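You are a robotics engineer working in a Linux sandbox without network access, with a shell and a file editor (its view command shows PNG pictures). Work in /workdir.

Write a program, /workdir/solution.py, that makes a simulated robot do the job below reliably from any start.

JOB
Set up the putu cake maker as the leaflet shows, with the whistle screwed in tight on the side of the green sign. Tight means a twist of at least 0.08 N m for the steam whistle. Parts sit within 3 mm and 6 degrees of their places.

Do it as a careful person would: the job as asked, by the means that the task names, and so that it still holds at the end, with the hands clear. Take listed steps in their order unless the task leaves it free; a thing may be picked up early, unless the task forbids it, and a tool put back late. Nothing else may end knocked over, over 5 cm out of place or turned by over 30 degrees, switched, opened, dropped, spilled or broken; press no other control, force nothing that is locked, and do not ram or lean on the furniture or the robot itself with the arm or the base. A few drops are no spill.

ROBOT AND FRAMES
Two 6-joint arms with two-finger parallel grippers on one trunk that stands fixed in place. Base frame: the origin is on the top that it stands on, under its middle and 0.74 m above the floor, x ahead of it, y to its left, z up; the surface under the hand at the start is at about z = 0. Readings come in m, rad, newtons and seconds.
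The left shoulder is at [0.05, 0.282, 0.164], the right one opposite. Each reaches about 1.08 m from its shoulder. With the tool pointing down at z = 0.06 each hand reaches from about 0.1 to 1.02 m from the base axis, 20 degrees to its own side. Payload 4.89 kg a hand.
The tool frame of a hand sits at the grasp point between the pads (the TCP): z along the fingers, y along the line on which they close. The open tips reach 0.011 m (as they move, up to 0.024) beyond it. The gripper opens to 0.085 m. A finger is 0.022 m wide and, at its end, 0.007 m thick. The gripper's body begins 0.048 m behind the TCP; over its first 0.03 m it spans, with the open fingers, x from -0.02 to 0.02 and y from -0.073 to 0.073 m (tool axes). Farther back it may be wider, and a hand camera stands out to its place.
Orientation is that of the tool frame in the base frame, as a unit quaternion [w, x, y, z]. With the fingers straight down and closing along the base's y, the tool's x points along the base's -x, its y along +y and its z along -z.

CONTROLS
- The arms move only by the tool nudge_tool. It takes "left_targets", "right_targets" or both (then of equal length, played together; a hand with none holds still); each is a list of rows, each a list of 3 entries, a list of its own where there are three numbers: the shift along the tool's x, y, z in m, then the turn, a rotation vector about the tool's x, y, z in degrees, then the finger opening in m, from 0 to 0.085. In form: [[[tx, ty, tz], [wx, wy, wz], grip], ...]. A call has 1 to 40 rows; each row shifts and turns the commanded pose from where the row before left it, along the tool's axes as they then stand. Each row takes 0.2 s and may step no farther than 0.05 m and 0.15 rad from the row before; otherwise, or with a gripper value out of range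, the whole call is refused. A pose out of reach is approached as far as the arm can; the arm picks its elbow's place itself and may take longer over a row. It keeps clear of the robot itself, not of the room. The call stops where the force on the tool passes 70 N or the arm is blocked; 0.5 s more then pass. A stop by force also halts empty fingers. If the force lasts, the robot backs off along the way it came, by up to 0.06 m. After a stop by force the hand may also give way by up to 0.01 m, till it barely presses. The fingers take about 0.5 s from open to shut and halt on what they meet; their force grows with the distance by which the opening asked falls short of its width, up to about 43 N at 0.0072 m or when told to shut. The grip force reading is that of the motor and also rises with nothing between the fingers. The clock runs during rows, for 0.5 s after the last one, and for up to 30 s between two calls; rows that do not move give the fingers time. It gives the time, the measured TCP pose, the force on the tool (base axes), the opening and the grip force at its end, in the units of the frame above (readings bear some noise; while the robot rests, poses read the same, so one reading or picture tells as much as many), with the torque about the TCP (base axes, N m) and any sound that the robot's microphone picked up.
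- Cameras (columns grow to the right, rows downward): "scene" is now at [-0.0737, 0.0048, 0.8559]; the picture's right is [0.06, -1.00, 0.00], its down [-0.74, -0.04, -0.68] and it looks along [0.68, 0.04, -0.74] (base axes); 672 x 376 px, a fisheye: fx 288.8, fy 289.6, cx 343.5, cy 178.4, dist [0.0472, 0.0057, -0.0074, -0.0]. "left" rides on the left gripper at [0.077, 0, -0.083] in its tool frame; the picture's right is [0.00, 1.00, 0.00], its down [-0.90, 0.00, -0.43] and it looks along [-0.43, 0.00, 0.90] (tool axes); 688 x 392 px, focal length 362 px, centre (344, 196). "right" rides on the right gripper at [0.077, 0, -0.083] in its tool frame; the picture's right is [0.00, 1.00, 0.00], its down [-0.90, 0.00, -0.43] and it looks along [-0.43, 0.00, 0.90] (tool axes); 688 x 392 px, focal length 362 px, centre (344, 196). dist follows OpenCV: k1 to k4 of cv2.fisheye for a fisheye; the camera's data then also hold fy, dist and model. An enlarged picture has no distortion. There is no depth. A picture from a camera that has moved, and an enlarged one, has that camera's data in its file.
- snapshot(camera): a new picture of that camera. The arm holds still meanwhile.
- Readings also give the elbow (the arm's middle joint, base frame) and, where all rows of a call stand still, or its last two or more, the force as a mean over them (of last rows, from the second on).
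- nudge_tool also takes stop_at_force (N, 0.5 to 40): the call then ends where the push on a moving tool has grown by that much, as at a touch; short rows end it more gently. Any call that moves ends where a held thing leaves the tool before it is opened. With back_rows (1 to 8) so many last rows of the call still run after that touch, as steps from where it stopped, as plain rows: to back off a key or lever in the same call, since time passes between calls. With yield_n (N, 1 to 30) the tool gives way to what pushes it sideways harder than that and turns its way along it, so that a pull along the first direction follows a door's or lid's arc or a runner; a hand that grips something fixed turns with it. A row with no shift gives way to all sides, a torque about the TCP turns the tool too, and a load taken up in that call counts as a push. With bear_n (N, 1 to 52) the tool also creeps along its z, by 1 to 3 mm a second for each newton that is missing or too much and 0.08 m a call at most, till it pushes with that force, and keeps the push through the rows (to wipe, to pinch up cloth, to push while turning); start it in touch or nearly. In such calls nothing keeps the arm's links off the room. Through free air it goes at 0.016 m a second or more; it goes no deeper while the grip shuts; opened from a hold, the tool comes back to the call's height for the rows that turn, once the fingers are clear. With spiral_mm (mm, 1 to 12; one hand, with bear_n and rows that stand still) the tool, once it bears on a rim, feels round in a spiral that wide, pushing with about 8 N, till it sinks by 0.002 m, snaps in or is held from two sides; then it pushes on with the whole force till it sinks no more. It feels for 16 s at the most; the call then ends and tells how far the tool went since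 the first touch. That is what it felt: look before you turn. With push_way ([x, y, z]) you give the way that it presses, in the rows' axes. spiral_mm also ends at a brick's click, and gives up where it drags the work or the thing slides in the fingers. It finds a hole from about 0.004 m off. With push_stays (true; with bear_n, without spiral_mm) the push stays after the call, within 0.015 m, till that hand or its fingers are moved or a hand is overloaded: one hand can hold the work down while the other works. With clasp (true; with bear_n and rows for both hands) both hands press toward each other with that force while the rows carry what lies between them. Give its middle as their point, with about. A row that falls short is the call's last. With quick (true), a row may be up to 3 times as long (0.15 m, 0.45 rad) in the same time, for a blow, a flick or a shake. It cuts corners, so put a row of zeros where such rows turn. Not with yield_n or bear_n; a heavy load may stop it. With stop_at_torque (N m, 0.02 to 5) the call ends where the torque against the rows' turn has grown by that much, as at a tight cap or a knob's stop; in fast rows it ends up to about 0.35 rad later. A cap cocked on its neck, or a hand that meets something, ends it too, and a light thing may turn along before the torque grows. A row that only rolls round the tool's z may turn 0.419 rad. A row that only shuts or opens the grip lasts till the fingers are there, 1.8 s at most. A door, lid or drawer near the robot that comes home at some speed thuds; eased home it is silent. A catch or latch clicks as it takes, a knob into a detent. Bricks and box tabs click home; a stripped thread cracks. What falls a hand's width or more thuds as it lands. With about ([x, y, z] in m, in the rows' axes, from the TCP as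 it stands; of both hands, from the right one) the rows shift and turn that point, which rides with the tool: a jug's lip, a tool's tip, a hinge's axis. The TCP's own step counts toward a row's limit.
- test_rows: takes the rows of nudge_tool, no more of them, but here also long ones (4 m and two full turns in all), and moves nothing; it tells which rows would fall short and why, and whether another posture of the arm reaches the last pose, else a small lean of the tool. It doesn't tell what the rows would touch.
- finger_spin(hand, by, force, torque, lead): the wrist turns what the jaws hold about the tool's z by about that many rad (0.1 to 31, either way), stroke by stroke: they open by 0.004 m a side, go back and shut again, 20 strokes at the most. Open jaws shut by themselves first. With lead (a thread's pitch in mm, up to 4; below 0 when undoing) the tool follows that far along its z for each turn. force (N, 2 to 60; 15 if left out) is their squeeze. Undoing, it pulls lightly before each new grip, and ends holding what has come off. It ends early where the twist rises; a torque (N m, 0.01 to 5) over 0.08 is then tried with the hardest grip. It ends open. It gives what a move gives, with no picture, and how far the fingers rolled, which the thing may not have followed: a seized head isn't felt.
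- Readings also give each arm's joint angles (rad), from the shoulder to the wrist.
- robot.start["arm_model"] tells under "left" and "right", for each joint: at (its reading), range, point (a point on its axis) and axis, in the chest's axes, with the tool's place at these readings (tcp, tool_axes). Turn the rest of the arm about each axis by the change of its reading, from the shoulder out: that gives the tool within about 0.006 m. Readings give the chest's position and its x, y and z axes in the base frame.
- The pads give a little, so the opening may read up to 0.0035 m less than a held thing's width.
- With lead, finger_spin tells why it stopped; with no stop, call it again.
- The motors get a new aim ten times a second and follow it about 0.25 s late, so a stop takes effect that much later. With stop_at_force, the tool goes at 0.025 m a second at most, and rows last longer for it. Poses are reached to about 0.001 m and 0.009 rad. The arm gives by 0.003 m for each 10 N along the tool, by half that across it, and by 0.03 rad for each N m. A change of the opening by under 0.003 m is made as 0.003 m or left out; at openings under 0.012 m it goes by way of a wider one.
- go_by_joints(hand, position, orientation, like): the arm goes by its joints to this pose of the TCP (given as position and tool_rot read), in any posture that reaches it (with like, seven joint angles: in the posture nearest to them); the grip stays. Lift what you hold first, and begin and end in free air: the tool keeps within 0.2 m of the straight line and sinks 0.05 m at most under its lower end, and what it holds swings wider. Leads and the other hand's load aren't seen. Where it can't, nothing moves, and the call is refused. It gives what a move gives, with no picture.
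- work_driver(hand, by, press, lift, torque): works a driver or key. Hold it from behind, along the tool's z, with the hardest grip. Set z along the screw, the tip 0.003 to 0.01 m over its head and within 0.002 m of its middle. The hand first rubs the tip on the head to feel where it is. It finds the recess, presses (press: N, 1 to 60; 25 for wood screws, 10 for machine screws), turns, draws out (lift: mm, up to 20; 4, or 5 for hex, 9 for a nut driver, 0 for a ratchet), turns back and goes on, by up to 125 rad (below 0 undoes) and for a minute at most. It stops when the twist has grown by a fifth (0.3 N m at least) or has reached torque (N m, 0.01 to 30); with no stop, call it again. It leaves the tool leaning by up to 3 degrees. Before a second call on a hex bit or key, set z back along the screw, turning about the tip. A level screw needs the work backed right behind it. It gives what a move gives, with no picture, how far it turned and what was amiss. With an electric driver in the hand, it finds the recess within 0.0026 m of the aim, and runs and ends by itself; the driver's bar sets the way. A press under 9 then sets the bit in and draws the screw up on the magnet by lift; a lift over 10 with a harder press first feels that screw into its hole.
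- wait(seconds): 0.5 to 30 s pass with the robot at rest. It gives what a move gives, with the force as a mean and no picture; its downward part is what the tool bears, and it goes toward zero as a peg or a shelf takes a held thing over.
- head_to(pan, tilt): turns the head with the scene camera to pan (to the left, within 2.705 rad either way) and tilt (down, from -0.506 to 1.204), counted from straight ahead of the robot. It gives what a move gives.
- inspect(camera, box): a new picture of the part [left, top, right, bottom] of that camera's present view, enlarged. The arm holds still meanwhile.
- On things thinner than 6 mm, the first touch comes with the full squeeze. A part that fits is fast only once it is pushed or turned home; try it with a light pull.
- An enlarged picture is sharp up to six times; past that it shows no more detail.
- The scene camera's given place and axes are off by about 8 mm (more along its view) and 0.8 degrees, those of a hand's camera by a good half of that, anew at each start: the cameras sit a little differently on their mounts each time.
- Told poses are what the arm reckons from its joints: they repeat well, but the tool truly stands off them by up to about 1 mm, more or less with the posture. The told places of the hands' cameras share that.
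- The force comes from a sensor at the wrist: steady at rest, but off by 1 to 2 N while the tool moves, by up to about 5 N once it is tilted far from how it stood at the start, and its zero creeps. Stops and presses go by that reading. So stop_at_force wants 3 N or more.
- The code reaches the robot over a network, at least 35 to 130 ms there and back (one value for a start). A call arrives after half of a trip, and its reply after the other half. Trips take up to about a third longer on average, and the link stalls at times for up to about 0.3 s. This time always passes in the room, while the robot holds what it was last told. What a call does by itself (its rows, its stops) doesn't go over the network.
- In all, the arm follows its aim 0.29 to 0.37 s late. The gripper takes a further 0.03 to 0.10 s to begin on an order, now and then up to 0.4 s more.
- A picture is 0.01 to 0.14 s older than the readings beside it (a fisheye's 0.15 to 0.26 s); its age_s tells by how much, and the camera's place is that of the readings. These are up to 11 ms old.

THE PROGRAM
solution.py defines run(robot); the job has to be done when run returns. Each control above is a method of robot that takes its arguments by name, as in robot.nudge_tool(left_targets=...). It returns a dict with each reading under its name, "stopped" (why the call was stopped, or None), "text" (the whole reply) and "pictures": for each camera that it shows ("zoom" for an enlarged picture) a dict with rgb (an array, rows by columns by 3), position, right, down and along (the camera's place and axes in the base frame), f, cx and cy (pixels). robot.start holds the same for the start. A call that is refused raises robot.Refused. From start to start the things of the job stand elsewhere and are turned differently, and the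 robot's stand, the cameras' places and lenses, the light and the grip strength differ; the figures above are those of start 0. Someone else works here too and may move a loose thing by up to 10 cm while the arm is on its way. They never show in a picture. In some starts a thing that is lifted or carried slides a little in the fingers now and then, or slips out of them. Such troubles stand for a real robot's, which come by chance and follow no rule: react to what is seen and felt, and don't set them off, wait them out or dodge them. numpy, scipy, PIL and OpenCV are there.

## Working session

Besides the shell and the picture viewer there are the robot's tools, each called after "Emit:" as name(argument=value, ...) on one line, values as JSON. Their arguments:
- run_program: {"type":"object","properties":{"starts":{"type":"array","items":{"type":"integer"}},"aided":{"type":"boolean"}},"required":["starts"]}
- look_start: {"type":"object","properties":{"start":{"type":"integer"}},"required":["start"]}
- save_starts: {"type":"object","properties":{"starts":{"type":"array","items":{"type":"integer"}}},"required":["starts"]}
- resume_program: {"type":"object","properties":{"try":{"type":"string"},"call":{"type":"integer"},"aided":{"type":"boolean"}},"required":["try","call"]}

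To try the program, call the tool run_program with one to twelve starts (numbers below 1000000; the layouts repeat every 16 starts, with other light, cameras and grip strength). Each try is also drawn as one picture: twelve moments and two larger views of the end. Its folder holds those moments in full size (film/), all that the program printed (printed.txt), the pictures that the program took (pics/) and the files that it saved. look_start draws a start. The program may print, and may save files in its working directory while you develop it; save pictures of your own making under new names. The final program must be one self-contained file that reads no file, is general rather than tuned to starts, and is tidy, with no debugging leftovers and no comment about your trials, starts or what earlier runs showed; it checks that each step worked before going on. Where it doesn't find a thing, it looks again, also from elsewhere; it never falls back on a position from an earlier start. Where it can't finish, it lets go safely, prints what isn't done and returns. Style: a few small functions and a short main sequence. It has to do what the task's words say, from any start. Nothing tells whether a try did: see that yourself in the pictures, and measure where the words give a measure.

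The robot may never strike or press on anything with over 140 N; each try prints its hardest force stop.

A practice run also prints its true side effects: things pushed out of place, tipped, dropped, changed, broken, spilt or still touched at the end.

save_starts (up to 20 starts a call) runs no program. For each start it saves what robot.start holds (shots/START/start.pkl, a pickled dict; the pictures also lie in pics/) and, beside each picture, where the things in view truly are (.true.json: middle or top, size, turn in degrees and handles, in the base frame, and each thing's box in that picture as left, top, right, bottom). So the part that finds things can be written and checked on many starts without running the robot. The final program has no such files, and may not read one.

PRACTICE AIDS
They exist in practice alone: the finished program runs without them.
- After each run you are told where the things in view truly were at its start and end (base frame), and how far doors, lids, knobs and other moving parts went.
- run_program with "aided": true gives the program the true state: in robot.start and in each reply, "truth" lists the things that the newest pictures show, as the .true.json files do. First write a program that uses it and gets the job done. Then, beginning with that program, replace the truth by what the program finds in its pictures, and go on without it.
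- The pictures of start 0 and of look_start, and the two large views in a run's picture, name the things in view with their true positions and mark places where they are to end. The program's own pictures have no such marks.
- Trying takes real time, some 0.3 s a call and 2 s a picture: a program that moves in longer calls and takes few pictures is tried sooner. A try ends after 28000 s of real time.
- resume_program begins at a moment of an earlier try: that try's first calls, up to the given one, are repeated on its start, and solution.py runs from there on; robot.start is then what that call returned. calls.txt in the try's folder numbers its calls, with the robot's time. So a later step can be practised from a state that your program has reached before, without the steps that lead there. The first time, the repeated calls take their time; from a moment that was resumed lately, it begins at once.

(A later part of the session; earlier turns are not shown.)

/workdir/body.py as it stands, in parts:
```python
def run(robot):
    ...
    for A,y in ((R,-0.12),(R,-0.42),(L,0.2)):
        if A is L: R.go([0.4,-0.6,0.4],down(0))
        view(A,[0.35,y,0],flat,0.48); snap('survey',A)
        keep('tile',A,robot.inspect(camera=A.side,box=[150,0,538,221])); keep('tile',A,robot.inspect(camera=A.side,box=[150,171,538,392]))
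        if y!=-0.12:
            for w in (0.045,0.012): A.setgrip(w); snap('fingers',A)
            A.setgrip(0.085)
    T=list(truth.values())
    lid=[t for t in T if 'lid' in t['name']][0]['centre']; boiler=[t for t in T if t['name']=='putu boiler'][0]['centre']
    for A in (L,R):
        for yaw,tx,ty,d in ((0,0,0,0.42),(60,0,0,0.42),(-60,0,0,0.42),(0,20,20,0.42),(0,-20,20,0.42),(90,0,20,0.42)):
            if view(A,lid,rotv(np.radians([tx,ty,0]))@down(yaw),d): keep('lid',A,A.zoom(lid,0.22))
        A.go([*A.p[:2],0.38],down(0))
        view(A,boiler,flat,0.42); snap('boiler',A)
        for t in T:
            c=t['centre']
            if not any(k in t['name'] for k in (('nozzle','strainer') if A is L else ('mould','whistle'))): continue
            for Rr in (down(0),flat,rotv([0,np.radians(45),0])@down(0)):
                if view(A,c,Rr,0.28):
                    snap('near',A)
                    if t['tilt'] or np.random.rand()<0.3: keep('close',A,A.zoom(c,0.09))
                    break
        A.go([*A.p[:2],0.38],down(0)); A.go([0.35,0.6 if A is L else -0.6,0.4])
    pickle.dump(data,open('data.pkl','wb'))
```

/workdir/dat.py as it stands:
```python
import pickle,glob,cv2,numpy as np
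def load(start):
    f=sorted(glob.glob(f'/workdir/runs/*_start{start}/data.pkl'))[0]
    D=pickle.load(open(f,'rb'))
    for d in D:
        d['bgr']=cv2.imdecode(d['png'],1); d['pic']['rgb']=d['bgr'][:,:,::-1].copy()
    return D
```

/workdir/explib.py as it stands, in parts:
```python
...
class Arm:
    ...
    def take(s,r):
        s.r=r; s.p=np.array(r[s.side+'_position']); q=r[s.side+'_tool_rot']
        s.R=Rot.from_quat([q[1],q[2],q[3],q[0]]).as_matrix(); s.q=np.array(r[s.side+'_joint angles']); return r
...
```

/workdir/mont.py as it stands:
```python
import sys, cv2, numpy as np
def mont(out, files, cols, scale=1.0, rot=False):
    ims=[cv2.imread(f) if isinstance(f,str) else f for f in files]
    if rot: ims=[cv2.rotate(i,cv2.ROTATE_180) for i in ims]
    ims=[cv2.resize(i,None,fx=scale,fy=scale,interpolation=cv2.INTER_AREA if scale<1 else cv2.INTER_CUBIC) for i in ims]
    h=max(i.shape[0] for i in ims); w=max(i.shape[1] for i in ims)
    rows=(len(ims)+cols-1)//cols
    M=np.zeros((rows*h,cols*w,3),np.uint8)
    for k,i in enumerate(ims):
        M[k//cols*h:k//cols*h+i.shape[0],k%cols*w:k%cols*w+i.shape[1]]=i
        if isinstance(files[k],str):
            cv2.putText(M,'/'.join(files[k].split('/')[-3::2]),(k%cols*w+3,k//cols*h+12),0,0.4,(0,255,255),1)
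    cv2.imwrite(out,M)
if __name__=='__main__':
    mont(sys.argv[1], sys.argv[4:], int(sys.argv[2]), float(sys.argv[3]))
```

```bash
mkdir -p /workdir/src; cd /workdir; cat > src/a_geometry.py <<'EOF'
"""Sets up the putu cake maker: lid, whistle, four nozzles, four strainers, four moulds.

Things are found by fitting the outlines of their known shapes to the hand cameras' pictures.
Lengths are in m, except in the drawings of the shapes, which are in mm. Poses are 4 x 4 matrices.
"""
from dataclasses import dataclass
from functools import cached_property
from itertools import product

import cv2
import numpy as np
from scipy.spatial.transform import Rotation

MM, DEG = 0.001, np.pi / 180
X, Y, Z = np.eye(3)
norm = np.linalg.norm


# ---------------------------------------------------------------- geometry

def unit(v):
    return np.asarray(v, float) / max(norm(v), 1e-12)


def pose(at=(0, 0, 0), turn=(0, 0, 0)):
    """The pose with this place and this rotation vector."""
    T = np.eye(4)
    T[:3, :3], T[:3, 3] = cv2.Rodrigues(np.array(turn, float))[0], at
    return T


def inverse(T):
    return np.linalg.inv(T)


def carried(T, points):
    return np.asarray(points) @ T[:3, :3].T + T[:3, 3]


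def shifted(T, by):
    return pose(by) @ T


def turned(T, turn, about):
    """T after a turn (a rotation vector in the base frame) about a point."""
    return pose(about, turn) @ pose(-np.asarray(about)) @ T


def turn_between(A, B):
    """The rotation vector, in the base frame, that takes the axes of A to those of B."""
    return Rotation.from_matrix(B[:3, :3] @ A[:3, :3].T).as_rotvec()


def angle(a, b):
    return np.arccos(np.clip(unit(a) @ unit(b), -1, 1))


def lean(a, b):
    """The shortest turn that takes direction a to direction b."""
    axis = np.cross(a, b)
    return (unit(axis) if norm(axis) > 1e-9 else X) * angle(a, b)


def level(heading):
    return np.array([np.cos(heading), np.sin(heading), 0])


def heading(v):
    return np.arctan2(v[1], v[0])


def grid(*axes):
    return np.array(list(product(*axes)), float)


def ring(radius, centre, count):
    """Points on a level circle, and the circle's direction at each."""
    a = np.arange(count) * 2 * np.pi / count
    out = np.c_[np.cos(a), np.sin(a), 0 * a]
    return centre + radius * out, np.cross(Z, out)


def line(a, b, spacing):
    """Points on a straight line, and the line's direction at each."""
    a, b = np.asarray(a, float), np.asarray(b, float)
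    count = max(1, round(norm(b - a) / spacing))
    return a + np.outer((np.arange(count) + 0.5) / count, b - a), np.tile(unit(b - a), (count, 1))


def rectangle(half_x, half_y, z, spacing):
    corners = np.array([[1, 1, 1], [-1, 1, 1], [-1, -1, 1], [1, -1, 1]]) * [half_x, half_y, z] * MM
    return [line(a, b, spacing) for a, b in zip(corners, np.roll(corners, 1, 0))]


def joined(pieces):
    return tuple(np.concatenate(column) for column in zip(*pieces))
EOF
cat > src/b_shapes.py <<'EOF'


# ---------------------------------------------------------------- shapes

class Box:
    """A box between two corners (mm)."""

    def __init__(self, low, high):
        self.middle, self.half = np.add(high, low) * MM / 2, np.subtract(high, low) * MM / 2

    def distance(self, points):
        out = np.abs(points - self.middle) - self.half
        return norm(np.maximum(out, 0), axis=-1) + np.minimum(out.max(-1), 0)

    def skin(self, spacing=0.012):
        points = grid(*[np.linspace(-1, 1, int(2 * h / spacing) + 2) for h in self.half])
        return self.middle + points[np.abs(points).max(1) == 1] * self.half

    def flanks(self, eye):
        return []


class Turned:
    """A round solid, given by the (radius, height) corners of its section (mm)."""
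    CELL, PAD = 0.25, 8

    def __init__(self, *section):
        self.section = np.array(section, float)
        self.origin = np.array([0, self.section[:, 1].min() - self.PAD])
        cells = np.round((self.section - self.origin) / self.CELL).astype(np.int32)
        solid = np.zeros(cells.max(0)[::-1] + int(self.PAD / self.CELL), np.uint8)
        cv2.fillPoly(solid, [cells], 1)
        outside, inside = (cv2.distanceTransform(m, cv2.DIST_L2, 0) for m in (1 - solid, solid))
        self.table = outside - np.maximum(inside - 1, 0)

    def distance(self, points):
        flat = np.stack([np.hypot(points[..., 0], points[..., 1]), points[..., 2]], -1)
        cell = (flat / MM - self.origin) / self.CELL
        near = np.clip(np.round(cell), 0, np.array(self.table.shape[::-1]) - 1).astype(int)
        beyond = np.maximum(norm(cell - near, axis=-1) - 1, 0)
        return (self.table[near[..., 1], near[..., 0]] + beyond) * self.CELL * MM

    def walls(self):
        return zip(self.section * MM, np.roll(self.section, -1, 0) * MM)

    def skin(self, spacing=0.012):
        levels = [a + (b - a) * s for a, b in self.walls()
                  for s in np.arange(0, 1, spacing / max(norm(b - a), spacing))]
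        return np.concatenate([ring(r, z * Z, 16)[0] for r, z in levels if r > 0])

    def flanks(self, eye):
        """The straight lines along which the walls turn away from the eye."""
        lines = []
        for (r0, z0), (r1, z1) in self.walls():
            if z1 - z0 > 4 * MM and r0 > 0:
                cosine = (r0 + (r1 - r0) * (eye[2] - z0) / (z1 - z0)) / max(norm(eye[:2]), 1e-9)
                for side in (-1, 1) if abs(cosine) < 1 else ():
                    out = level(heading(eye) + side * np.arccos(cosine))
                    lines.append(line(r0 * out + z0 * Z, r1 * out + z1 * Z, 1.5 * MM))
        return lines


class Shape:
    """Solids, and the edges on them that show in a picture."""
    SIGHT = np.geomspace(0.8, 70, 22)[:, None, None] * MM

    def __init__(self, name, solids, edges=()):
        self.name, self.solids, self.edges = name, solids, list(edges)

    @cached_property
    def skin(self):
        return np.concatenate([solid.skin() for solid in self.solids])

    @cached_property
    def middle(self):
        return (self.skin.min(0) + self.skin.max(0)) / 2

    @cached_property
    def radius(self):
        return norm(self.skin - self.middle, axis=1).max()

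    def distance(self, points):
        return np.min([solid.distance(points) for solid in self.solids], 0)

    def outline(self, eye):
        """Points on the edges that the eye sees, and the edges' directions."""
        points, along = joined(self.edges + [f for solid in self.solids for f in solid.flanks(eye)])
        rays = (eye - points) / norm(eye - points, axis=1, keepdims=True)
        seen = self.distance(points + self.SIGHT * rays).min(0) > -0.1 * MM
        return points[seen], along[seen]


def circles(*pairs):
    return [ring(r * MM, z * MM * Z, int(10 + 2.2 * r)) for r, z in pairs]


HOLES = [x * MM * X for x in (-106, -44, 44, 106)]
WHISTLE_HOLE = -40 * MM * Y
KNOB = Turned((0, 0), (11, 0), (11, 19.5), (8.5, 22), (0, 22))

# The lid's origin is the middle of its top face, the boiler's the middle of its rim.
# The whistle's hole and the green sign are on the side of -y.
LID = Shape("lid", [Box((-137, -57, -3), (137, 57, 0)), Box((-131, -51, -13), (131, 51, -3)), KNOB],
            rectangle(137, 57, 0, 6 * MM) + [ring(8 * MM, hole, 20) for hole in HOLES]
            + [ring(5 * MM, WHISTLE_HOLE, 14)] + circles((11, 0), (11, 19.5)))
BOILER = Shape("boiler", [Box((-135, -55, -75), (135, 55, 0)), Box((-153, -25, -24), (153, 25, -14))],
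               rectangle(135, 55, 0, 8 * MM) + rectangle(132.5, 52.5, 0, 8 * MM)
               + rectangle(135, 55, -75, 12 * MM))
NOZZLE = Shape("nozzle", [Turned((0, 0), (5.5, 0), (7.5, 2), (7.5, 14), (14, 14), (14, 17), (22.5, 28.5),
                                 (22.5, 39), (21.5, 39), (19.5, 37), (19.5, 29), (0, 29))],
               circles((5.5, 0), (7.5, 2), (14, 14), (22.5, 28.5), (22.5, 39), (19.5, 37), (19.5, 29), (5, 29)))
STRAINER = Shape("strainer", [Turned((0, 0), (18.5, 0), (18.5, 2), (13.5, 2), (13.5, 20), (11.5, 22), (0, 22))],
                 circles((18.5, 0), (18.5, 2), (13.5, 2), (13.5, 20), (11.5, 22)))
MOULD = Shape("mould", [Turned((14.5, 0), (18.5, 0), (18.5, 60), (14.5, 60))],
              circles((14.5, 0), (18.5, 0), (18.5, 60), (14.5, 60)))
WHISTLE = Shape("whistle", [Turned((0, 0), (4.5, 0), (4.5, 9), (8, 9), (8, 39.5), (8.5, 39.5), (8.5, 55),
                                   (8, 55), (8, 57), (6, 59), (0, 59))],
                circles((4.5, 0), (8, 9), (8.5, 39.5), (8.5, 55), (8, 57), (6, 59), (3.5, 59)))


@dataclass(eq=False)
class Thing:
    shape: Shape
    pose: np.ndarray
    score: float = 0.0

    @property
    def middle(self):
        return carried(self.pose, self.shape.middle)

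    @property
    def axis(self):
        return self.pose[:3, 2]

    @property
    def skin(self):
        return carried(self.pose, self.shape.skin)

    def distance(self, points):
        return self.shape.distance((points - self.pose[:3, 3]) @ self.pose[:3, :3])

    def outline(self, eye):
        points, along = self.shape.outline(carried(inverse(self.pose), eye))
        return carried(self.pose, points), along @ self.pose[:3, :3].T
EOF
cat > src/c_view.py <<'EOF'


# ---------------------------------------------------------------- pictures

def sample(image, pixels):
    """The image's values between its pixels; zero outside of it."""
    at = np.ascontiguousarray(pixels, np.float32)
    return cv2.remap(image, at.reshape(len(at), -1, 2), None, cv2.INTER_LINEAR).reshape(
        at.shape[:-1] + image.shape[2:])


class View:
    """A picture, the pose of the camera that took it, and the outlines of what hides things in it."""
    FAINT = 3.0    # a change of colour per pixel that counts as half an edge

    def __init__(self, rgb, camera, f, centre, covers=()):
        self.rgb, self.camera, self.f, self.centre, self.covers = rgb, camera, f, np.array(centre), covers
        self.eye, self.size = camera[:3, 3], np.array(rgb.shape[1::-1])

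    def pixels(self, points):
        local = (points - self.eye) @ self.camera[:3, :3]
        return self.centre + self.f * local[..., :2] / np.maximum(local[..., 2:], 1e-3)

    def on_level(self, pixels, height):
        """The points at this height that these pixels show."""
        flat = (np.atleast_2d(pixels) - self.centre) / self.f
        rays = np.c_[flat, np.ones(len(flat))] @ self.camera[:3, :3].T
        return self.eye + rays * (height - self.eye[2]) / np.minimum(rays[:, 2:], -1e-3)

    def scale(self, point):
        """Pixels per m at this point."""
        return self.f / max((point - self.eye) @ self.camera[:3, 2], 1e-3)

    def reduced(self, factor):
        if factor > 0.9:
            return self
        rgb = cv2.resize(self.rgb, None, fx=factor, fy=factor, interpolation=cv2.INTER_AREA)
        return View(rgb, self.camera, self.f * factor, (self.centre + 0.5) * factor - 0.5, self.covers)

    def mask(self, points):
        """The pixels within the outline of these points."""
        hull = cv2.convexHull(np.clip(self.pixels(points), -3e4, 3e4).round().astype(np.int32))
        return cv2.fillConvexPoly(np.zeros(self.rgb.shape[:2], np.uint8), hull, 1)

    @cached_property
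    def depth(self):
        """For each pixel, how far the camera sees before a cover gets in the way."""
        depth = np.full(self.rgb.shape[:2], 9, np.float32)
        for points in self.covers:
            ranges = (points - self.eye) @ self.camera[:3, 2]
            if ranges.max() > 0.02:
                covered = self.mask(points[ranges > 0.01]) > 0
                depth[covered] = np.minimum(depth[covered], ranges.mean())
        depth[[0, -1]] = depth[:, [0, -1]] = 0
        return cv2.erode(depth, np.ones((3, 3), np.uint8))

    def shows(self, points):
        at = np.clip(self.pixels(points), 0, self.size - 1).round().astype(int)
        ranges = (points - self.eye) @ self.camera[:3, 2]
        return (ranges > 0) & (ranges < self.depth[at[..., 1], at[..., 0]])

    @cached_property
    def slopes(self):
        """The products xx, xy and yy of the colours' gradients."""
        smooth = cv2.GaussianBlur(self.rgb.astype(np.float32), (0, 0), 0.7)
        dx, dy = (cv2.Sobel(smooth, -1, *order, scale=1 / 8) for order in ((1, 0), (0, 1)))
        return np.dstack([(dx * dx).mean(2), (dx * dy).mean(2), (dy * dy).mean(2)])

    def edginess(self, slopes, across):
        """How steep the colours change in this direction, and how much that is like an edge (0 to 1)."""
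        xx, xy, yy = np.moveaxis(slopes, -1, 0)
        nx, ny = np.moveaxis(across, -1, 0)
        steep = np.maximum(xx * nx * nx + 2 * xy * nx * ny + yy * ny * ny, 0)
        return np.sqrt(steep), np.maximum(4 * steep - 3 * (xx + yy), 0) / (xx + yy + self.FAINT ** 2)

    @cached_property
    def edge_maps(self):
        return np.array([self.edginess(self.slopes, level(k * np.pi / 12)[:2])[1] for k in range(12)])

    def across(self, points, along):
        """The direction across each edge, in the picture."""
        step = self.pixels(points + 0.1 * MM * along) - self.pixels(points)
        return step[:, ::-1] * [-1, 1] / np.maximum(norm(step, axis=1, keepdims=True), 1e-9)

    def nearest_edges(self, points, across, reach):
        """For each point, how many pixels off the picture's edge lies, and how clear that edge is."""
        steps = np.linspace(-1, 1, 2 * int(min(1.5 * reach + 2, 24)) + 1) * (1.5 * reach + 2)
        at = self.pixels(points)[:, None] + steps[:, None] * across[:, None]
        steep, clear = self.edginess(sample(self.slopes, at), across[:, None])
        before, here, after = steep[:, :-2], steep[:, 1:-1], steep[:, 2:]
        clear = clear[:, 1:-1] * ((here > before) & (here >= after))
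        off = steps[1:-1] + (steps[1] - steps[0]) * np.clip(
            (after - before) / np.maximum(4 * here - 2 * before - 2 * after, 1e-9), -0.5, 0.5)
        best = np.arange(len(points)), (clear * np.sqrt(here) * np.exp(-(off / reach) ** 2)).argmax(1)
        return off[best], clear[best]


def visible_outline(view, thing):
    points, along = thing.outline(view.eye)
    shown = view.shows(points)
    return points[shown], view.across(points[shown], along[shown]), shown.mean()


def refine(views, thing, reach, leeway, rounds=8):
    """The thing, moved till its outline lies on the pictures' edges.

    reach: how far off (m) edges are taken at first. leeway: how far the pose is expected to be off,
    along and about the base's axes. The score is the share of the outline that lies on edges."""
    T, moved = thing.pose, np.zeros(6)
    for k in range(rounds):
        now = Thing(thing.shape, T)
        A, b = np.diag(1 / np.square(leeway)), -moved / np.square(leeway)
        for view in views:
            points, across, _ = visible_outline(view, now)
            if len(points) < 8:
                continue
            first = max(reach * view.scale(now.middle), 1.2)
            width = first * (1.2 / first) ** min(1, k / max(rounds - 3, 1))
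            off, clear = view.nearest_edges(points, across, width)
            slope = np.stack([((view.pixels(points + 1e-5 * e) - view.pixels(points)) * across).sum(1) / 1e-5
                              for e in np.eye(3)], 1)
            J = np.c_[slope, np.cross(points - now.middle, slope)]
            weight = clear / (1 + (1.5 * off / width) ** 2) ** 2 / width ** 2
            A, b = A + J.T * weight @ J, b + J.T @ (weight * off)
        step = np.linalg.solve(A, b)
        T, moved = shifted(turned(T, step[3:], now.middle), step[:3]), moved + step
    fitted = Thing(thing.shape, T)
    fitted.score = np.mean([agreement(view, fitted) for view in views])
    return fitted


def agreement(view, thing):
    points, across, share = visible_outline(view, thing)
    if len(points) < 8:
        return 0.0
    width = max(1.0, 0.3 * MM * view.scale(thing.middle))
    off, clear = view.nearest_edges(points, across, width)
    return float(np.mean(clear * np.exp(-(off / width) ** 2 / 2)) * min(1, share / 0.6))
EOF
cat > dev.py <<'EOF'
import glob
for _f in sorted(glob.glob('/workdir/src/*.py')): exec(compile(open(_f).read(),_f,'exec'))
from dat import load
from mont import mont
MOUNT0=np.eye(4); _a=unit([-0.431,0,0.902]); MOUNT0[:3,:3]=np.c_[Y,np.cross(_a,Y),_a]; MOUNT0[:3,3]=[0.077,0,-0.083]
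def told(p):
    T=np.eye(4); T[:3,:3]=Rotation.from_matrix(np.c_[p['right'],p['down'],p['along']]).as_matrix(); T[:3,3]=p['position']; return T
def mkview(d,corr=np.eye(4),fs=1,off=-0.5,covers=()):
    p=d['pic']; return View(p['rgb'],told(p)@corr,p['f']*fs,(p['cx']+off,p['cy']+off),covers)
def draw(view,things,s=1,crop=None,im=None):
    im=cv2.resize(view.rgb[:,:,::-1],None,fx=s,fy=s,interpolation=cv2.INTER_CUBIC) if im is None else im
    for t in things:
        if t.shape.edges:
            pts,_,_=visible_outline(view,t)
            for u in (view.pixels(pts)+0.5)*s-0.5: cv2.circle(im,tuple(np.round(u*16).astype(int)),16 if s>1.5 else 8,(0,0,255),-1,cv2.LINE_AA,4)
        else:
            for u in (view.pixels(t.skin)+0.5)*s-0.5: cv2.circle(im,tuple(np.round(np.clip(u,-1e4,1e4)).astype(int)),0,(0,255,0),-1)
        u=np.clip(view.pixels(t.middle)*s,-1e4,1e4); cv2.putText(im,'%s%.2f/%d'%(t.shape.name[0],t.score,angle(t.axis,Z)/DEG),(int(u[0])-20,int(u[1])-18),0,0.4,(255,255,255),1)
    if crop is not None:
        u=(view.pixels(crop[0])*s).astype(int); h=int(crop[1]*view.scale(crop[0])*s); im=cv2.resize(cv2.getRectSubPix(im,(2*h,2*h),(float(u[0]),float(u[1]))),(crop[2],)*2,interpolation=cv2.INTER_AREA)
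    return im
def truthpose(t):
    if 'lid' in t['name']: return Thing(LID,pose(np.array(t['centre'])-[0,0,0.0045],Z*t['yaw']*DEG))
    if t['name']=='putu boiler': return Thing(BOILER,pose(np.array(t['centre'])+[0,0,0.0375],Z*t['yaw']*DEG))
    for s in (NOZZLE,STRAINER,MOULD,WHISTLE):
        if s.name in t['name']: return Thing(s,pose(np.array(t['centre'])-s.middle))
EOF
cat > t_ba.py <<'EOF'
from dev import *
from scipy.optimize import least_squares
import pickle
out={}; ms=[]
for s in (0,1,2,3,4,5,6,13,14,15):
    D=load(s)
    for d in D:
        T=np.eye(4); T[:3,:3]=d['R']; T[:3,3]=d['p']; M=inverse(T)@told(d['pic']); ms.append(np.r_[M[:3,3]*1e3,turn_between(MOUNT0,M)/DEG])
    for side in ('left','right'):
        ds=[d for d in D if d['side']==side and d['tag']=='lid']
        tr=[t for d in ds for t in d['truth'] if 'lid' in t['name']][0]
        lid0=truthpose(tr)
        fits=[]
        for d in ds:
            v=mkview(d); f=max((refine([v],Thing(LID,shifted(lid0.pose,o)),0.008,[.02]*3+[.1]*3,14) for o in grid([-.006,0,.006],[-.006,0,.006],[0])),key=lambda t:t.score); fits.append(f)
        obs=[]
        for d,f in zip(ds,fits):
            v=mkview(d); pts,ac,_=visible_outline(v,f); off,cl=v.nearest_edges(pts,ac,1.2)
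            k=(cl>0.4)&(abs(off)<1.5)
            obs.append((d,carried(inverse(f.pose),pts[k]),ac[k],((v.pixels(pts)*ac).sum(1)+off)[k]))
        def res(x,usef):
            C=pose(x[:3],x[3:6]); T=fits[0].pose@pose(x[6:9],x[9:12]); r=[]
            for d,P,ac,m in obs:
                v=mkview(d,C); k=d['pic']['f']/362
                v.f*=1+x[12]*usef
                r.append((v.pixels(carried(T,P))*ac).sum(1)-m)
            return np.r_[np.concatenate(r),x[12]*0.1]
        for usef in (1,0):
            r=least_squares(res,np.zeros(13),args=(usef,),loss='soft_l1',f_scale=0.5,x_scale=0.01); x=r.x
            T=Thing(LID,fits[0].pose@pose(x[6:9],x[9:12]))
            print(s,side[0],'mm',np.round(x[:3]*1e3,1),'deg',np.round(x[3:6]/DEG,2),'f',round(x[12],4),'rms',round(r.fun.std(),2),'lid err',np.round((T.middle-tr['centre'])*1e3,1),'sc',np.round(min(f.score for f in fits),2))
        out[s,side]=pose(x[:3],x[3:6])
print(np.mean(ms,0),np.std(ms,0))
pickle.dump(out,open('ba.pkl','wb'))
EOF
time python3 t_ba.py
```

```text
0 l mm [3.1 5.  5.4] deg [ 0.23 -0.42  0.65] f 0.008 rms 0.54 lid err [0.1 1.8 0.5] sc 0.64
0 l mm [2.9 5.3 8.6] deg [ 0.28 -0.4   0.62] f 0.0 rms 0.54 lid err [0.1 1.8 0.5] sc 0.64
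0 r mm [-9.3 -2.9  4.6] deg [ 0.37  0.52 -0.63] f 0.0063 rms 0.54 lid err [ 0.6  0.9 -1. ] sc 0.65
0 r mm [-9.2 -2.6  7.1] deg [ 0.41  0.51 -0.63] f 0.0 rms 0.54 lid err [ 0.6  0.9 -0.9] sc 0.65
1 l mm [ 1.7 -0.4  6.7] deg [0.07 0.54 0.19] f -0.0021 rms 0.37 lid err [ 1.1  0.3 -0.2] sc 0.66
1 l mm [ 1.7 -0.5  5.9] deg [0.06 0.54 0.22] f 0.0 rms 0.37 lid err [ 1.1  0.3 -0.2] sc 0.66
1 r mm [-5.2 -5.9 -1.2] deg [-0.08  0.02  0.19] f 0.0075 rms 0.64 lid err [ 0.4 -0.  -0.8] sc 0.58
1 r mm [-5.2 -5.6  1.8] deg [-0.04  0.03  0.18] f 0.0 rms 0.63 lid err [ 0.4 -0.  -0.7] sc 0.58
2 l mm [ 3.6 -0.5  6. ] deg [ 0.23 -0.32  1.07] f -0.0041 rms 0.47 lid err [ 0.7  0.4 -0.3] sc 0.69
2 l mm [ 3.7 -0.6  4.4] deg [ 0.2  -0.33  1.12] f 0.0 rms 0.47 lid err [ 0.7  0.4 -0.3] sc 0.69
2 r mm [4.2 3.4 2.9] deg [-0.17  0.29  0.72] f -0.0137 rms 0.55 lid err [-0.   1.3 -0.3] sc 0.62
2 r mm [ 4.3  2.8 -2.6] deg [-0.24  0.28  0.74] f 0.0 rms 0.56 lid err [-0.   1.3 -0.5] sc 0.62
3 l mm [-0.9 -0.5  7. ] deg [ 0.02 -0.69  0.11] f -0.0035 rms 0.46 lid err [-0.5 -0.9  0.6] sc 0.63
3 l mm [-0.9 -0.6  5.7] deg [-0.   -0.69  0.14] f 0.0 rms 0.46 lid err [-0.5 -0.9  0.5] sc 0.63
3 r mm [  4.3  -1.6 -14.1] deg [-0.46  0.2   0.65] f 0.0194 rms 0.77 lid err [-0.4  0.4 -0.4] sc 0.54
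3 r mm [ 4.4 -0.7 -6.1] deg [-0.36  0.19  0.71] f 0.0 rms 0.78 lid err [-0.4  0.4 -0.1] sc 0.54
4 l mm [-2.2  1.9  5. ] deg [-0.28  0.51 -0.79] f 0.004 rms 0.47 lid err [-0.9 -0.2 -0.6] sc 0.66
4 l mm [-2.2  2.1  6.5] deg [-0.26  0.52 -0.84] f 0.0 rms 0.47 lid err [-0.9 -0.2 -0.5] sc 0.66
4 r mm [-4.4 -0.5  1.4] deg [ 0.32  0.26 -0.38] f -0.0168 rms 0.59 lid err [ 1.9  0.1 -0.7] sc 0.67
4 r mm [-4.6 -1.3 -5.5] deg [ 0.23  0.28 -0.43] f 0.0 rms 0.6 lid err [ 1.9  0.2 -0.9] sc 0.67
5 l mm [ 6.5  2.4 -9.8] deg [ 0.2  -0.21 -0.24] f -0.001 rms 0.51 lid err [-1.5  0.3 -0.6] sc 0.59
5 l mm [  6.5   2.4 -10.2] deg [ 0.2  -0.22 -0.23] f 0.0 rms 0.51 lid err [-1.5  0.3 -0.6] sc 0.59
5 r mm [-2.3  2.2  2.2] deg [-0.11 -0.3  -0.17] f -0.0027 rms 0.5 lid err [-0.1 -0.8 -0.7] sc 0.62
5 r mm [-2.3  2.1  1.2] deg [-0.12 -0.3  -0.18] f 0.0 rms 0.51 lid err [-0.1 -0.8 -0.7] sc 0.62
6 l mm [  0.1  -1.3 -17.2] deg [ 0.36 -0.11  0.13] f 0.004 rms 0.51 lid err [-0.4  0.5 -1.6] sc 0.64
6 l mm [  0.   -1.2 -15.6] deg [ 0.37 -0.1   0.15] f 0.0 rms 0.51 lid err [-0.4  0.5 -1.6] sc 0.64
6 r mm [-2.5  1.5 10. ] deg [0.51 0.74 0.09] f 0.0107 rms 0.91 lid err [ 0.7 -0.3 -1.1] sc 0.62
6 r mm [-2.6  1.9 14.2] deg [0.57 0.75 0.01] f 0.0 rms 0.91 lid err [ 0.7 -0.3 -1. ] sc 0.62
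13 l mm [-1.9  1.  -6. ] deg [ 0.3   0.32 -0.62] f -0.0021 rms 0.63 lid err [ 1.  -0.9 -0.2] sc 0.57
13 l mm [-1.9  0.9 -6.8] deg [ 0.29  0.33 -0.63] f 0.0 rms 0.63 lid err [ 1.  -0.9 -0.2] sc 0.57
13 r mm [ 6.  -2.7 -7. ] deg [-0.07  0.01 -0.69] f -0.001 rms 0.58 lid err [-0.1 -0.1 -0.7] sc 0.54
13 r mm [ 5.9 -2.7 -7.4] deg [-0.08  0.01 -0.7 ] f 0.0 rms 0.58 lid err [-0.1 -0.1 -0.7] sc 0.54
14 l mm [ 0.8 -4.2 -2. ] deg [ 0.3   0.13 -0.09] f 0.0121 rms 0.62 lid err [-1.7 -0.  -1.6] sc 0.56
14 l mm [ 0.7 -3.7  2.8] deg [ 0.37  0.15 -0.08] f 0.0 rms 0.62 lid err [-1.7  0.  -1.4] sc 0.56
14 r mm [  1.3   3.  -17.9] deg [-0.44  0.06  0.75] f 0.0226 rms 0.63 lid err [-0.1 -0.6  0.1] sc 0.62
14 r mm [ 1.2  3.9 -8.5] deg [-0.34  0.08  0.75] f 0.0 rms 0.65 lid err [-0.1 -0.6  0.4] sc 0.62
15 l mm [-2.1  1.5 -5.5] deg [ 0.17  0.42 -0.23] f 0.0097 rms 0.54 lid err [-0.9 -0.9 -1.4] sc 0.65
15 l mm [-2.1  1.8 -1.5] deg [ 0.21  0.43 -0.23] f 0.0 rms 0.55 lid err [-0.8 -0.9 -1.4] sc 0.65
15 r mm [-2.6  4.7 -4.3] deg [0.87 0.26 0.25] f -0.0006 rms 0.59 lid err [ 0.3 -0.1 -1.1] sc 0.62
15 r mm [-2.6  4.7 -4.5] deg [0.87 0.26 0.25] f 0.0 rms 0.59 lid err [ 0.3 -0.1 -1.1] sc 0.62
[ 7.68955899e+01  3.51704402e-02 -8.30501788e+01  1.72600194e-02
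  5.74279937e-02  1.01877413e-02] [0.7081447  0.60252786 1.22640737 0.11997117 0.08746144 0.07378153]
real	0m47.068s
user	0m52.013s
sys	0m0.376s
```

```bash
cd /workdir; ls; wc -l src/*.py; cat src/a_geometry.py src/b_shapes.py
```

```text
ba.pkl
body.py
dat.py
dev.py
explib.py
mont.py
pics
runs
shots
solution.py
src
start0
t_ba.py
v
   96 src/a_geometry.py
  144 src/b_shapes.py
  138 src/c_view.py
  378 total
"""Sets up the putu cake maker: lid, whistle, four nozzles, four strainers, four moulds.

Things are found by fitting the outlines of their known shapes to the hand cameras' pictures.
Lengths are in m, except in the drawings of the shapes, which are in mm. Poses are 4 x 4 matrices.
"""
from dataclasses import dataclass
from functools import cached_property
from itertools import product

import cv2
import numpy as np
from scipy.spatial.transform import Rotation

MM, DEG = 0.001, np.pi / 180
X, Y, Z = np.eye(3)
norm = np.linalg.norm


# ---------------------------------------------------------------- geometry

def unit(v):
    return np.asarray(v, float) / max(norm(v), 1e-12)


def pose(at=(0, 0, 0), turn=(0, 0, 0)):
    """The pose with this place and this rotation vector."""
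    T = np.eye(4)
    T[:3, :3], T[:3, 3] = cv2.Rodrigues(np.array(turn, float))[0], at
    return T


def inverse(T):
    return np.linalg.inv(T)


def carried(T, points):
    return np.asarray(points) @ T[:3, :3].T + T[:3, 3]


def shifted(T, by):
    return pose(by) @ T


def turned(T, turn, about):
    """T after a turn (a rotation vector in the base frame) about a point."""
    return pose(about, turn) @ pose(-np.asarray(about)) @ T


def turn_between(A, B):
    """The rotation vector, in the base frame, that takes the axes of A to those of B."""
    return Rotation.from_matrix(B[:3, :3] @ A[:3, :3].T).as_rotvec()


def angle(a, b):
    return np.arccos(np.clip(unit(a) @ unit(b), -1, 1))


def lean(a, b):
    """The shortest turn that takes direction a to direction b."""
    axis = np.cross(a, b)
    return (unit(axis) if norm(axis) > 1e-9 else X) * angle(a, b)


def level(heading):
    return np.array([np.cos(heading), np.sin(heading), 0])


def heading(v):
    return np.arctan2(v[1], v[0])


def grid(*axes):
    return np.array(list(product(*axes)), float)


def ring(radius, centre, count):
    """Points on a level circle, and the circle's direction at each."""
    a = np.arange(count) * 2 * np.pi / count
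    out = np.c_[np.cos(a), np.sin(a), 0 * a]
    return centre + radius * out, np.cross(Z, out)


def line(a, b, spacing):
    """Points on a straight line, and the line's direction at each."""
    a, b = np.asarray(a, float), np.asarray(b, float)
    count = max(1, round(norm(b - a) / spacing))
    return a + np.outer((np.arange(count) + 0.5) / count, b - a), np.tile(unit(b - a), (count, 1))


def rectangle(half_x, half_y, z, spacing):
    corners = np.array([[1, 1, 1], [-1, 1, 1], [-1, -1, 1], [1, -1, 1]]) * [half_x, half_y, z] * MM
    return [line(a, b, spacing) for a, b in zip(corners, np.roll(corners, 1, 0))]


def joined(pieces):
    return tuple(np.concatenate(column) for column in zip(*pieces))


# ---------------------------------------------------------------- shapes

class Box:
    """A box between two corners (mm)."""

    def __init__(self, low, high):
        self.middle, self.half = np.add(high, low) * MM / 2, np.subtract(high, low) * MM / 2

    def distance(self, points):
        out = np.abs(points - self.middle) - self.half
        return norm(np.maximum(out, 0), axis=-1) + np.minimum(out.max(-1), 0)

    def skin(self, spacing=0.012):
        points = grid(*[np.linspace(-1, 1, int(2 * h / spacing) + 2) for h in self.half])
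        return self.middle + points[np.abs(points).max(1) == 1] * self.half

    def flanks(self, eye):
        return []


class Turned:
    """A round solid, given by the (radius, height) corners of its section (mm)."""
    CELL, PAD = 0.25, 8

    def __init__(self, *section):
        self.section = np.array(section, float)
        self.origin = np.array([0, self.section[:, 1].min() - self.PAD])
        cells = np.round((self.section - self.origin) / self.CELL).astype(np.int32)
        solid = np.zeros(cells.max(0)[::-1] + int(self.PAD / self.CELL), np.uint8)
        cv2.fillPoly(solid, [cells], 1)
        outside, inside = (cv2.distanceTransform(m, cv2.DIST_L2, 0) for m in (1 - solid, solid))
        self.table = outside - np.maximum(inside - 1, 0)

    def distance(self, points):
        flat = np.stack([np.hypot(points[..., 0], points[..., 1]), points[..., 2]], -1)
        cell = (flat / MM - self.origin) / self.CELL
        near = np.clip(np.round(cell), 0, np.array(self.table.shape[::-1]) - 1).astype(int)
        beyond = np.maximum(norm(cell - near, axis=-1) - 1, 0)
        return (self.table[near[..., 1], near[..., 0]] + beyond) * self.CELL * MM

    def walls(self):
        return zip(self.section * MM, np.roll(self.section, -1, 0) * MM)

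    def skin(self, spacing=0.012):
        levels = [a + (b - a) * s for a, b in self.walls()
                  for s in np.arange(0, 1, spacing / max(norm(b - a), spacing))]
        return np.concatenate([ring(r, z * Z, 16)[0] for r, z in levels if r > 0])

    def flanks(self, eye):
        """The straight lines along which the walls turn away from the eye."""
        lines = []
        for (r0, z0), (r1, z1) in self.walls():
            if z1 - z0 > 4 * MM and r0 > 0:
                cosine = (r0 + (r1 - r0) * (eye[2] - z0) / (z1 - z0)) / max(norm(eye[:2]), 1e-9)
                for side in (-1, 1) if abs(cosine) < 1 else ():
                    out = level(heading(eye) + side * np.arccos(cosine))
                    lines.append(line(r0 * out + z0 * Z, r1 * out + z1 * Z, 1.5 * MM))
        return lines


class Shape:
    """Solids, and the edges on them that show in a picture."""
    SIGHT = np.geomspace(0.8, 70, 22)[:, None, None] * MM

    def __init__(self, name, solids, edges=()):
        self.name, self.solids, self.edges = name, solids, list(edges)

    @cached_property
    def skin(self):
        return np.concatenate([solid.skin() for solid in self.solids])

    @cached_property
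    def middle(self):
        return (self.skin.min(0) + self.skin.max(0)) / 2

    @cached_property
    def radius(self):
        return norm(self.skin - self.middle, axis=1).max()

    def distance(self, points):
        return np.min([solid.distance(points) for solid in self.solids], 0)

    def outline(self, eye):
        """Points on the edges that the eye sees, and the edges' directions."""
        points, along = joined(self.edges + [f for solid in self.solids for f in solid.flanks(eye)])
        rays = (eye - points) / norm(eye - points, axis=1, keepdims=True)
        seen = self.distance(points + self.SIGHT * rays).min(0) > -0.1 * MM
        return points[seen], along[seen]


def circles(*pairs):
    return [ring(r * MM, z * MM * Z, int(10 + 2.2 * r)) for r, z in pairs]


HOLES = [x * MM * X for x in (-106, -44, 44, 106)]
WHISTLE_HOLE = -40 * MM * Y
KNOB = Turned((0, 0), (11, 0), (11, 19.5), (8.5, 22), (0, 22))

# The lid's origin is the middle of its top face, the boiler's the middle of its rim.
# The whistle's hole and the green sign are on the side of -y.
LID = Shape("lid", [Box((-137, -57, -3), (137, 57, 0)), Box((-131, -51, -13), (131, 51, -3)), KNOB],
            rectangle(137, 57, 0, 6 * MM) + [ring(8 * MM, hole, 20) for hole in HOLES]
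            + [ring(5 * MM, WHISTLE_HOLE, 14)] + circles((11, 0), (11, 19.5)))
BOILER = Shape("boiler", [Box((-135, -55, -75), (135, 55, 0)), Box((-153, -25, -24), (153, 25, -14))],
               rectangle(135, 55, 0, 8 * MM) + rectangle(132.5, 52.5, 0, 8 * MM)
               + rectangle(135, 55, -75, 12 * MM))
NOZZLE = Shape("nozzle", [Turned((0, 0), (5.5, 0), (7.5, 2), (7.5, 14), (14, 14), (14, 17), (22.5, 28.5),
                                 (22.5, 39), (21.5, 39), (19.5, 37), (19.5, 29), (0, 29))],
               circles((5.5, 0), (7.5, 2), (14, 14), (22.5, 28.5), (22.5, 39), (19.5, 37), (19.5, 29), (5, 29)))
STRAINER = Shape("strainer", [Turned((0, 0), (18.5, 0), (18.5, 2), (13.5, 2), (13.5, 20), (11.5, 22), (0, 22))],
                 circles((18.5, 0), (18.5, 2), (13.5, 2), (13.5, 20), (11.5, 22)))
MOULD = Shape("mould", [Turned((14.5, 0), (18.5, 0), (18.5, 60), (14.5, 60))],
              circles((14.5, 0), (18.5, 0), (18.5, 60), (14.5, 60)))
WHISTLE = Shape("whistle", [Turned((0, 0), (4.5, 0), (4.5, 9), (8, 9), (8, 39.5), (8.5, 39.5), (8.5, 55),
                                   (8, 55), (8, 57), (6, 59), (0, 59))],
                circles((4.5, 0), (8, 9), (8.5, 39.5), (8.5, 55), (8, 57), (6, 59), (3.5, 59)))


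@dataclass(eq=False)
class Thing:
    shape: Shape
    pose: np.ndarray
    score: float = 0.0

    @property
    def middle(self):
        return carried(self.pose, self.shape.middle)

    @property
    def axis(self):
        return self.pose[:3, 2]

    @property
    def skin(self):
        return carried(self.pose, self.shape.skin)

    def distance(self, points):
        return self.shape.distance((points - self.pose[:3, 3]) @ self.pose[:3, :3])

    def outline(self, eye):
        points, along = self.shape.outline(carried(inverse(self.pose), eye))
        return carried(self.pose, points), along @ self.pose[:3, :3].T
```

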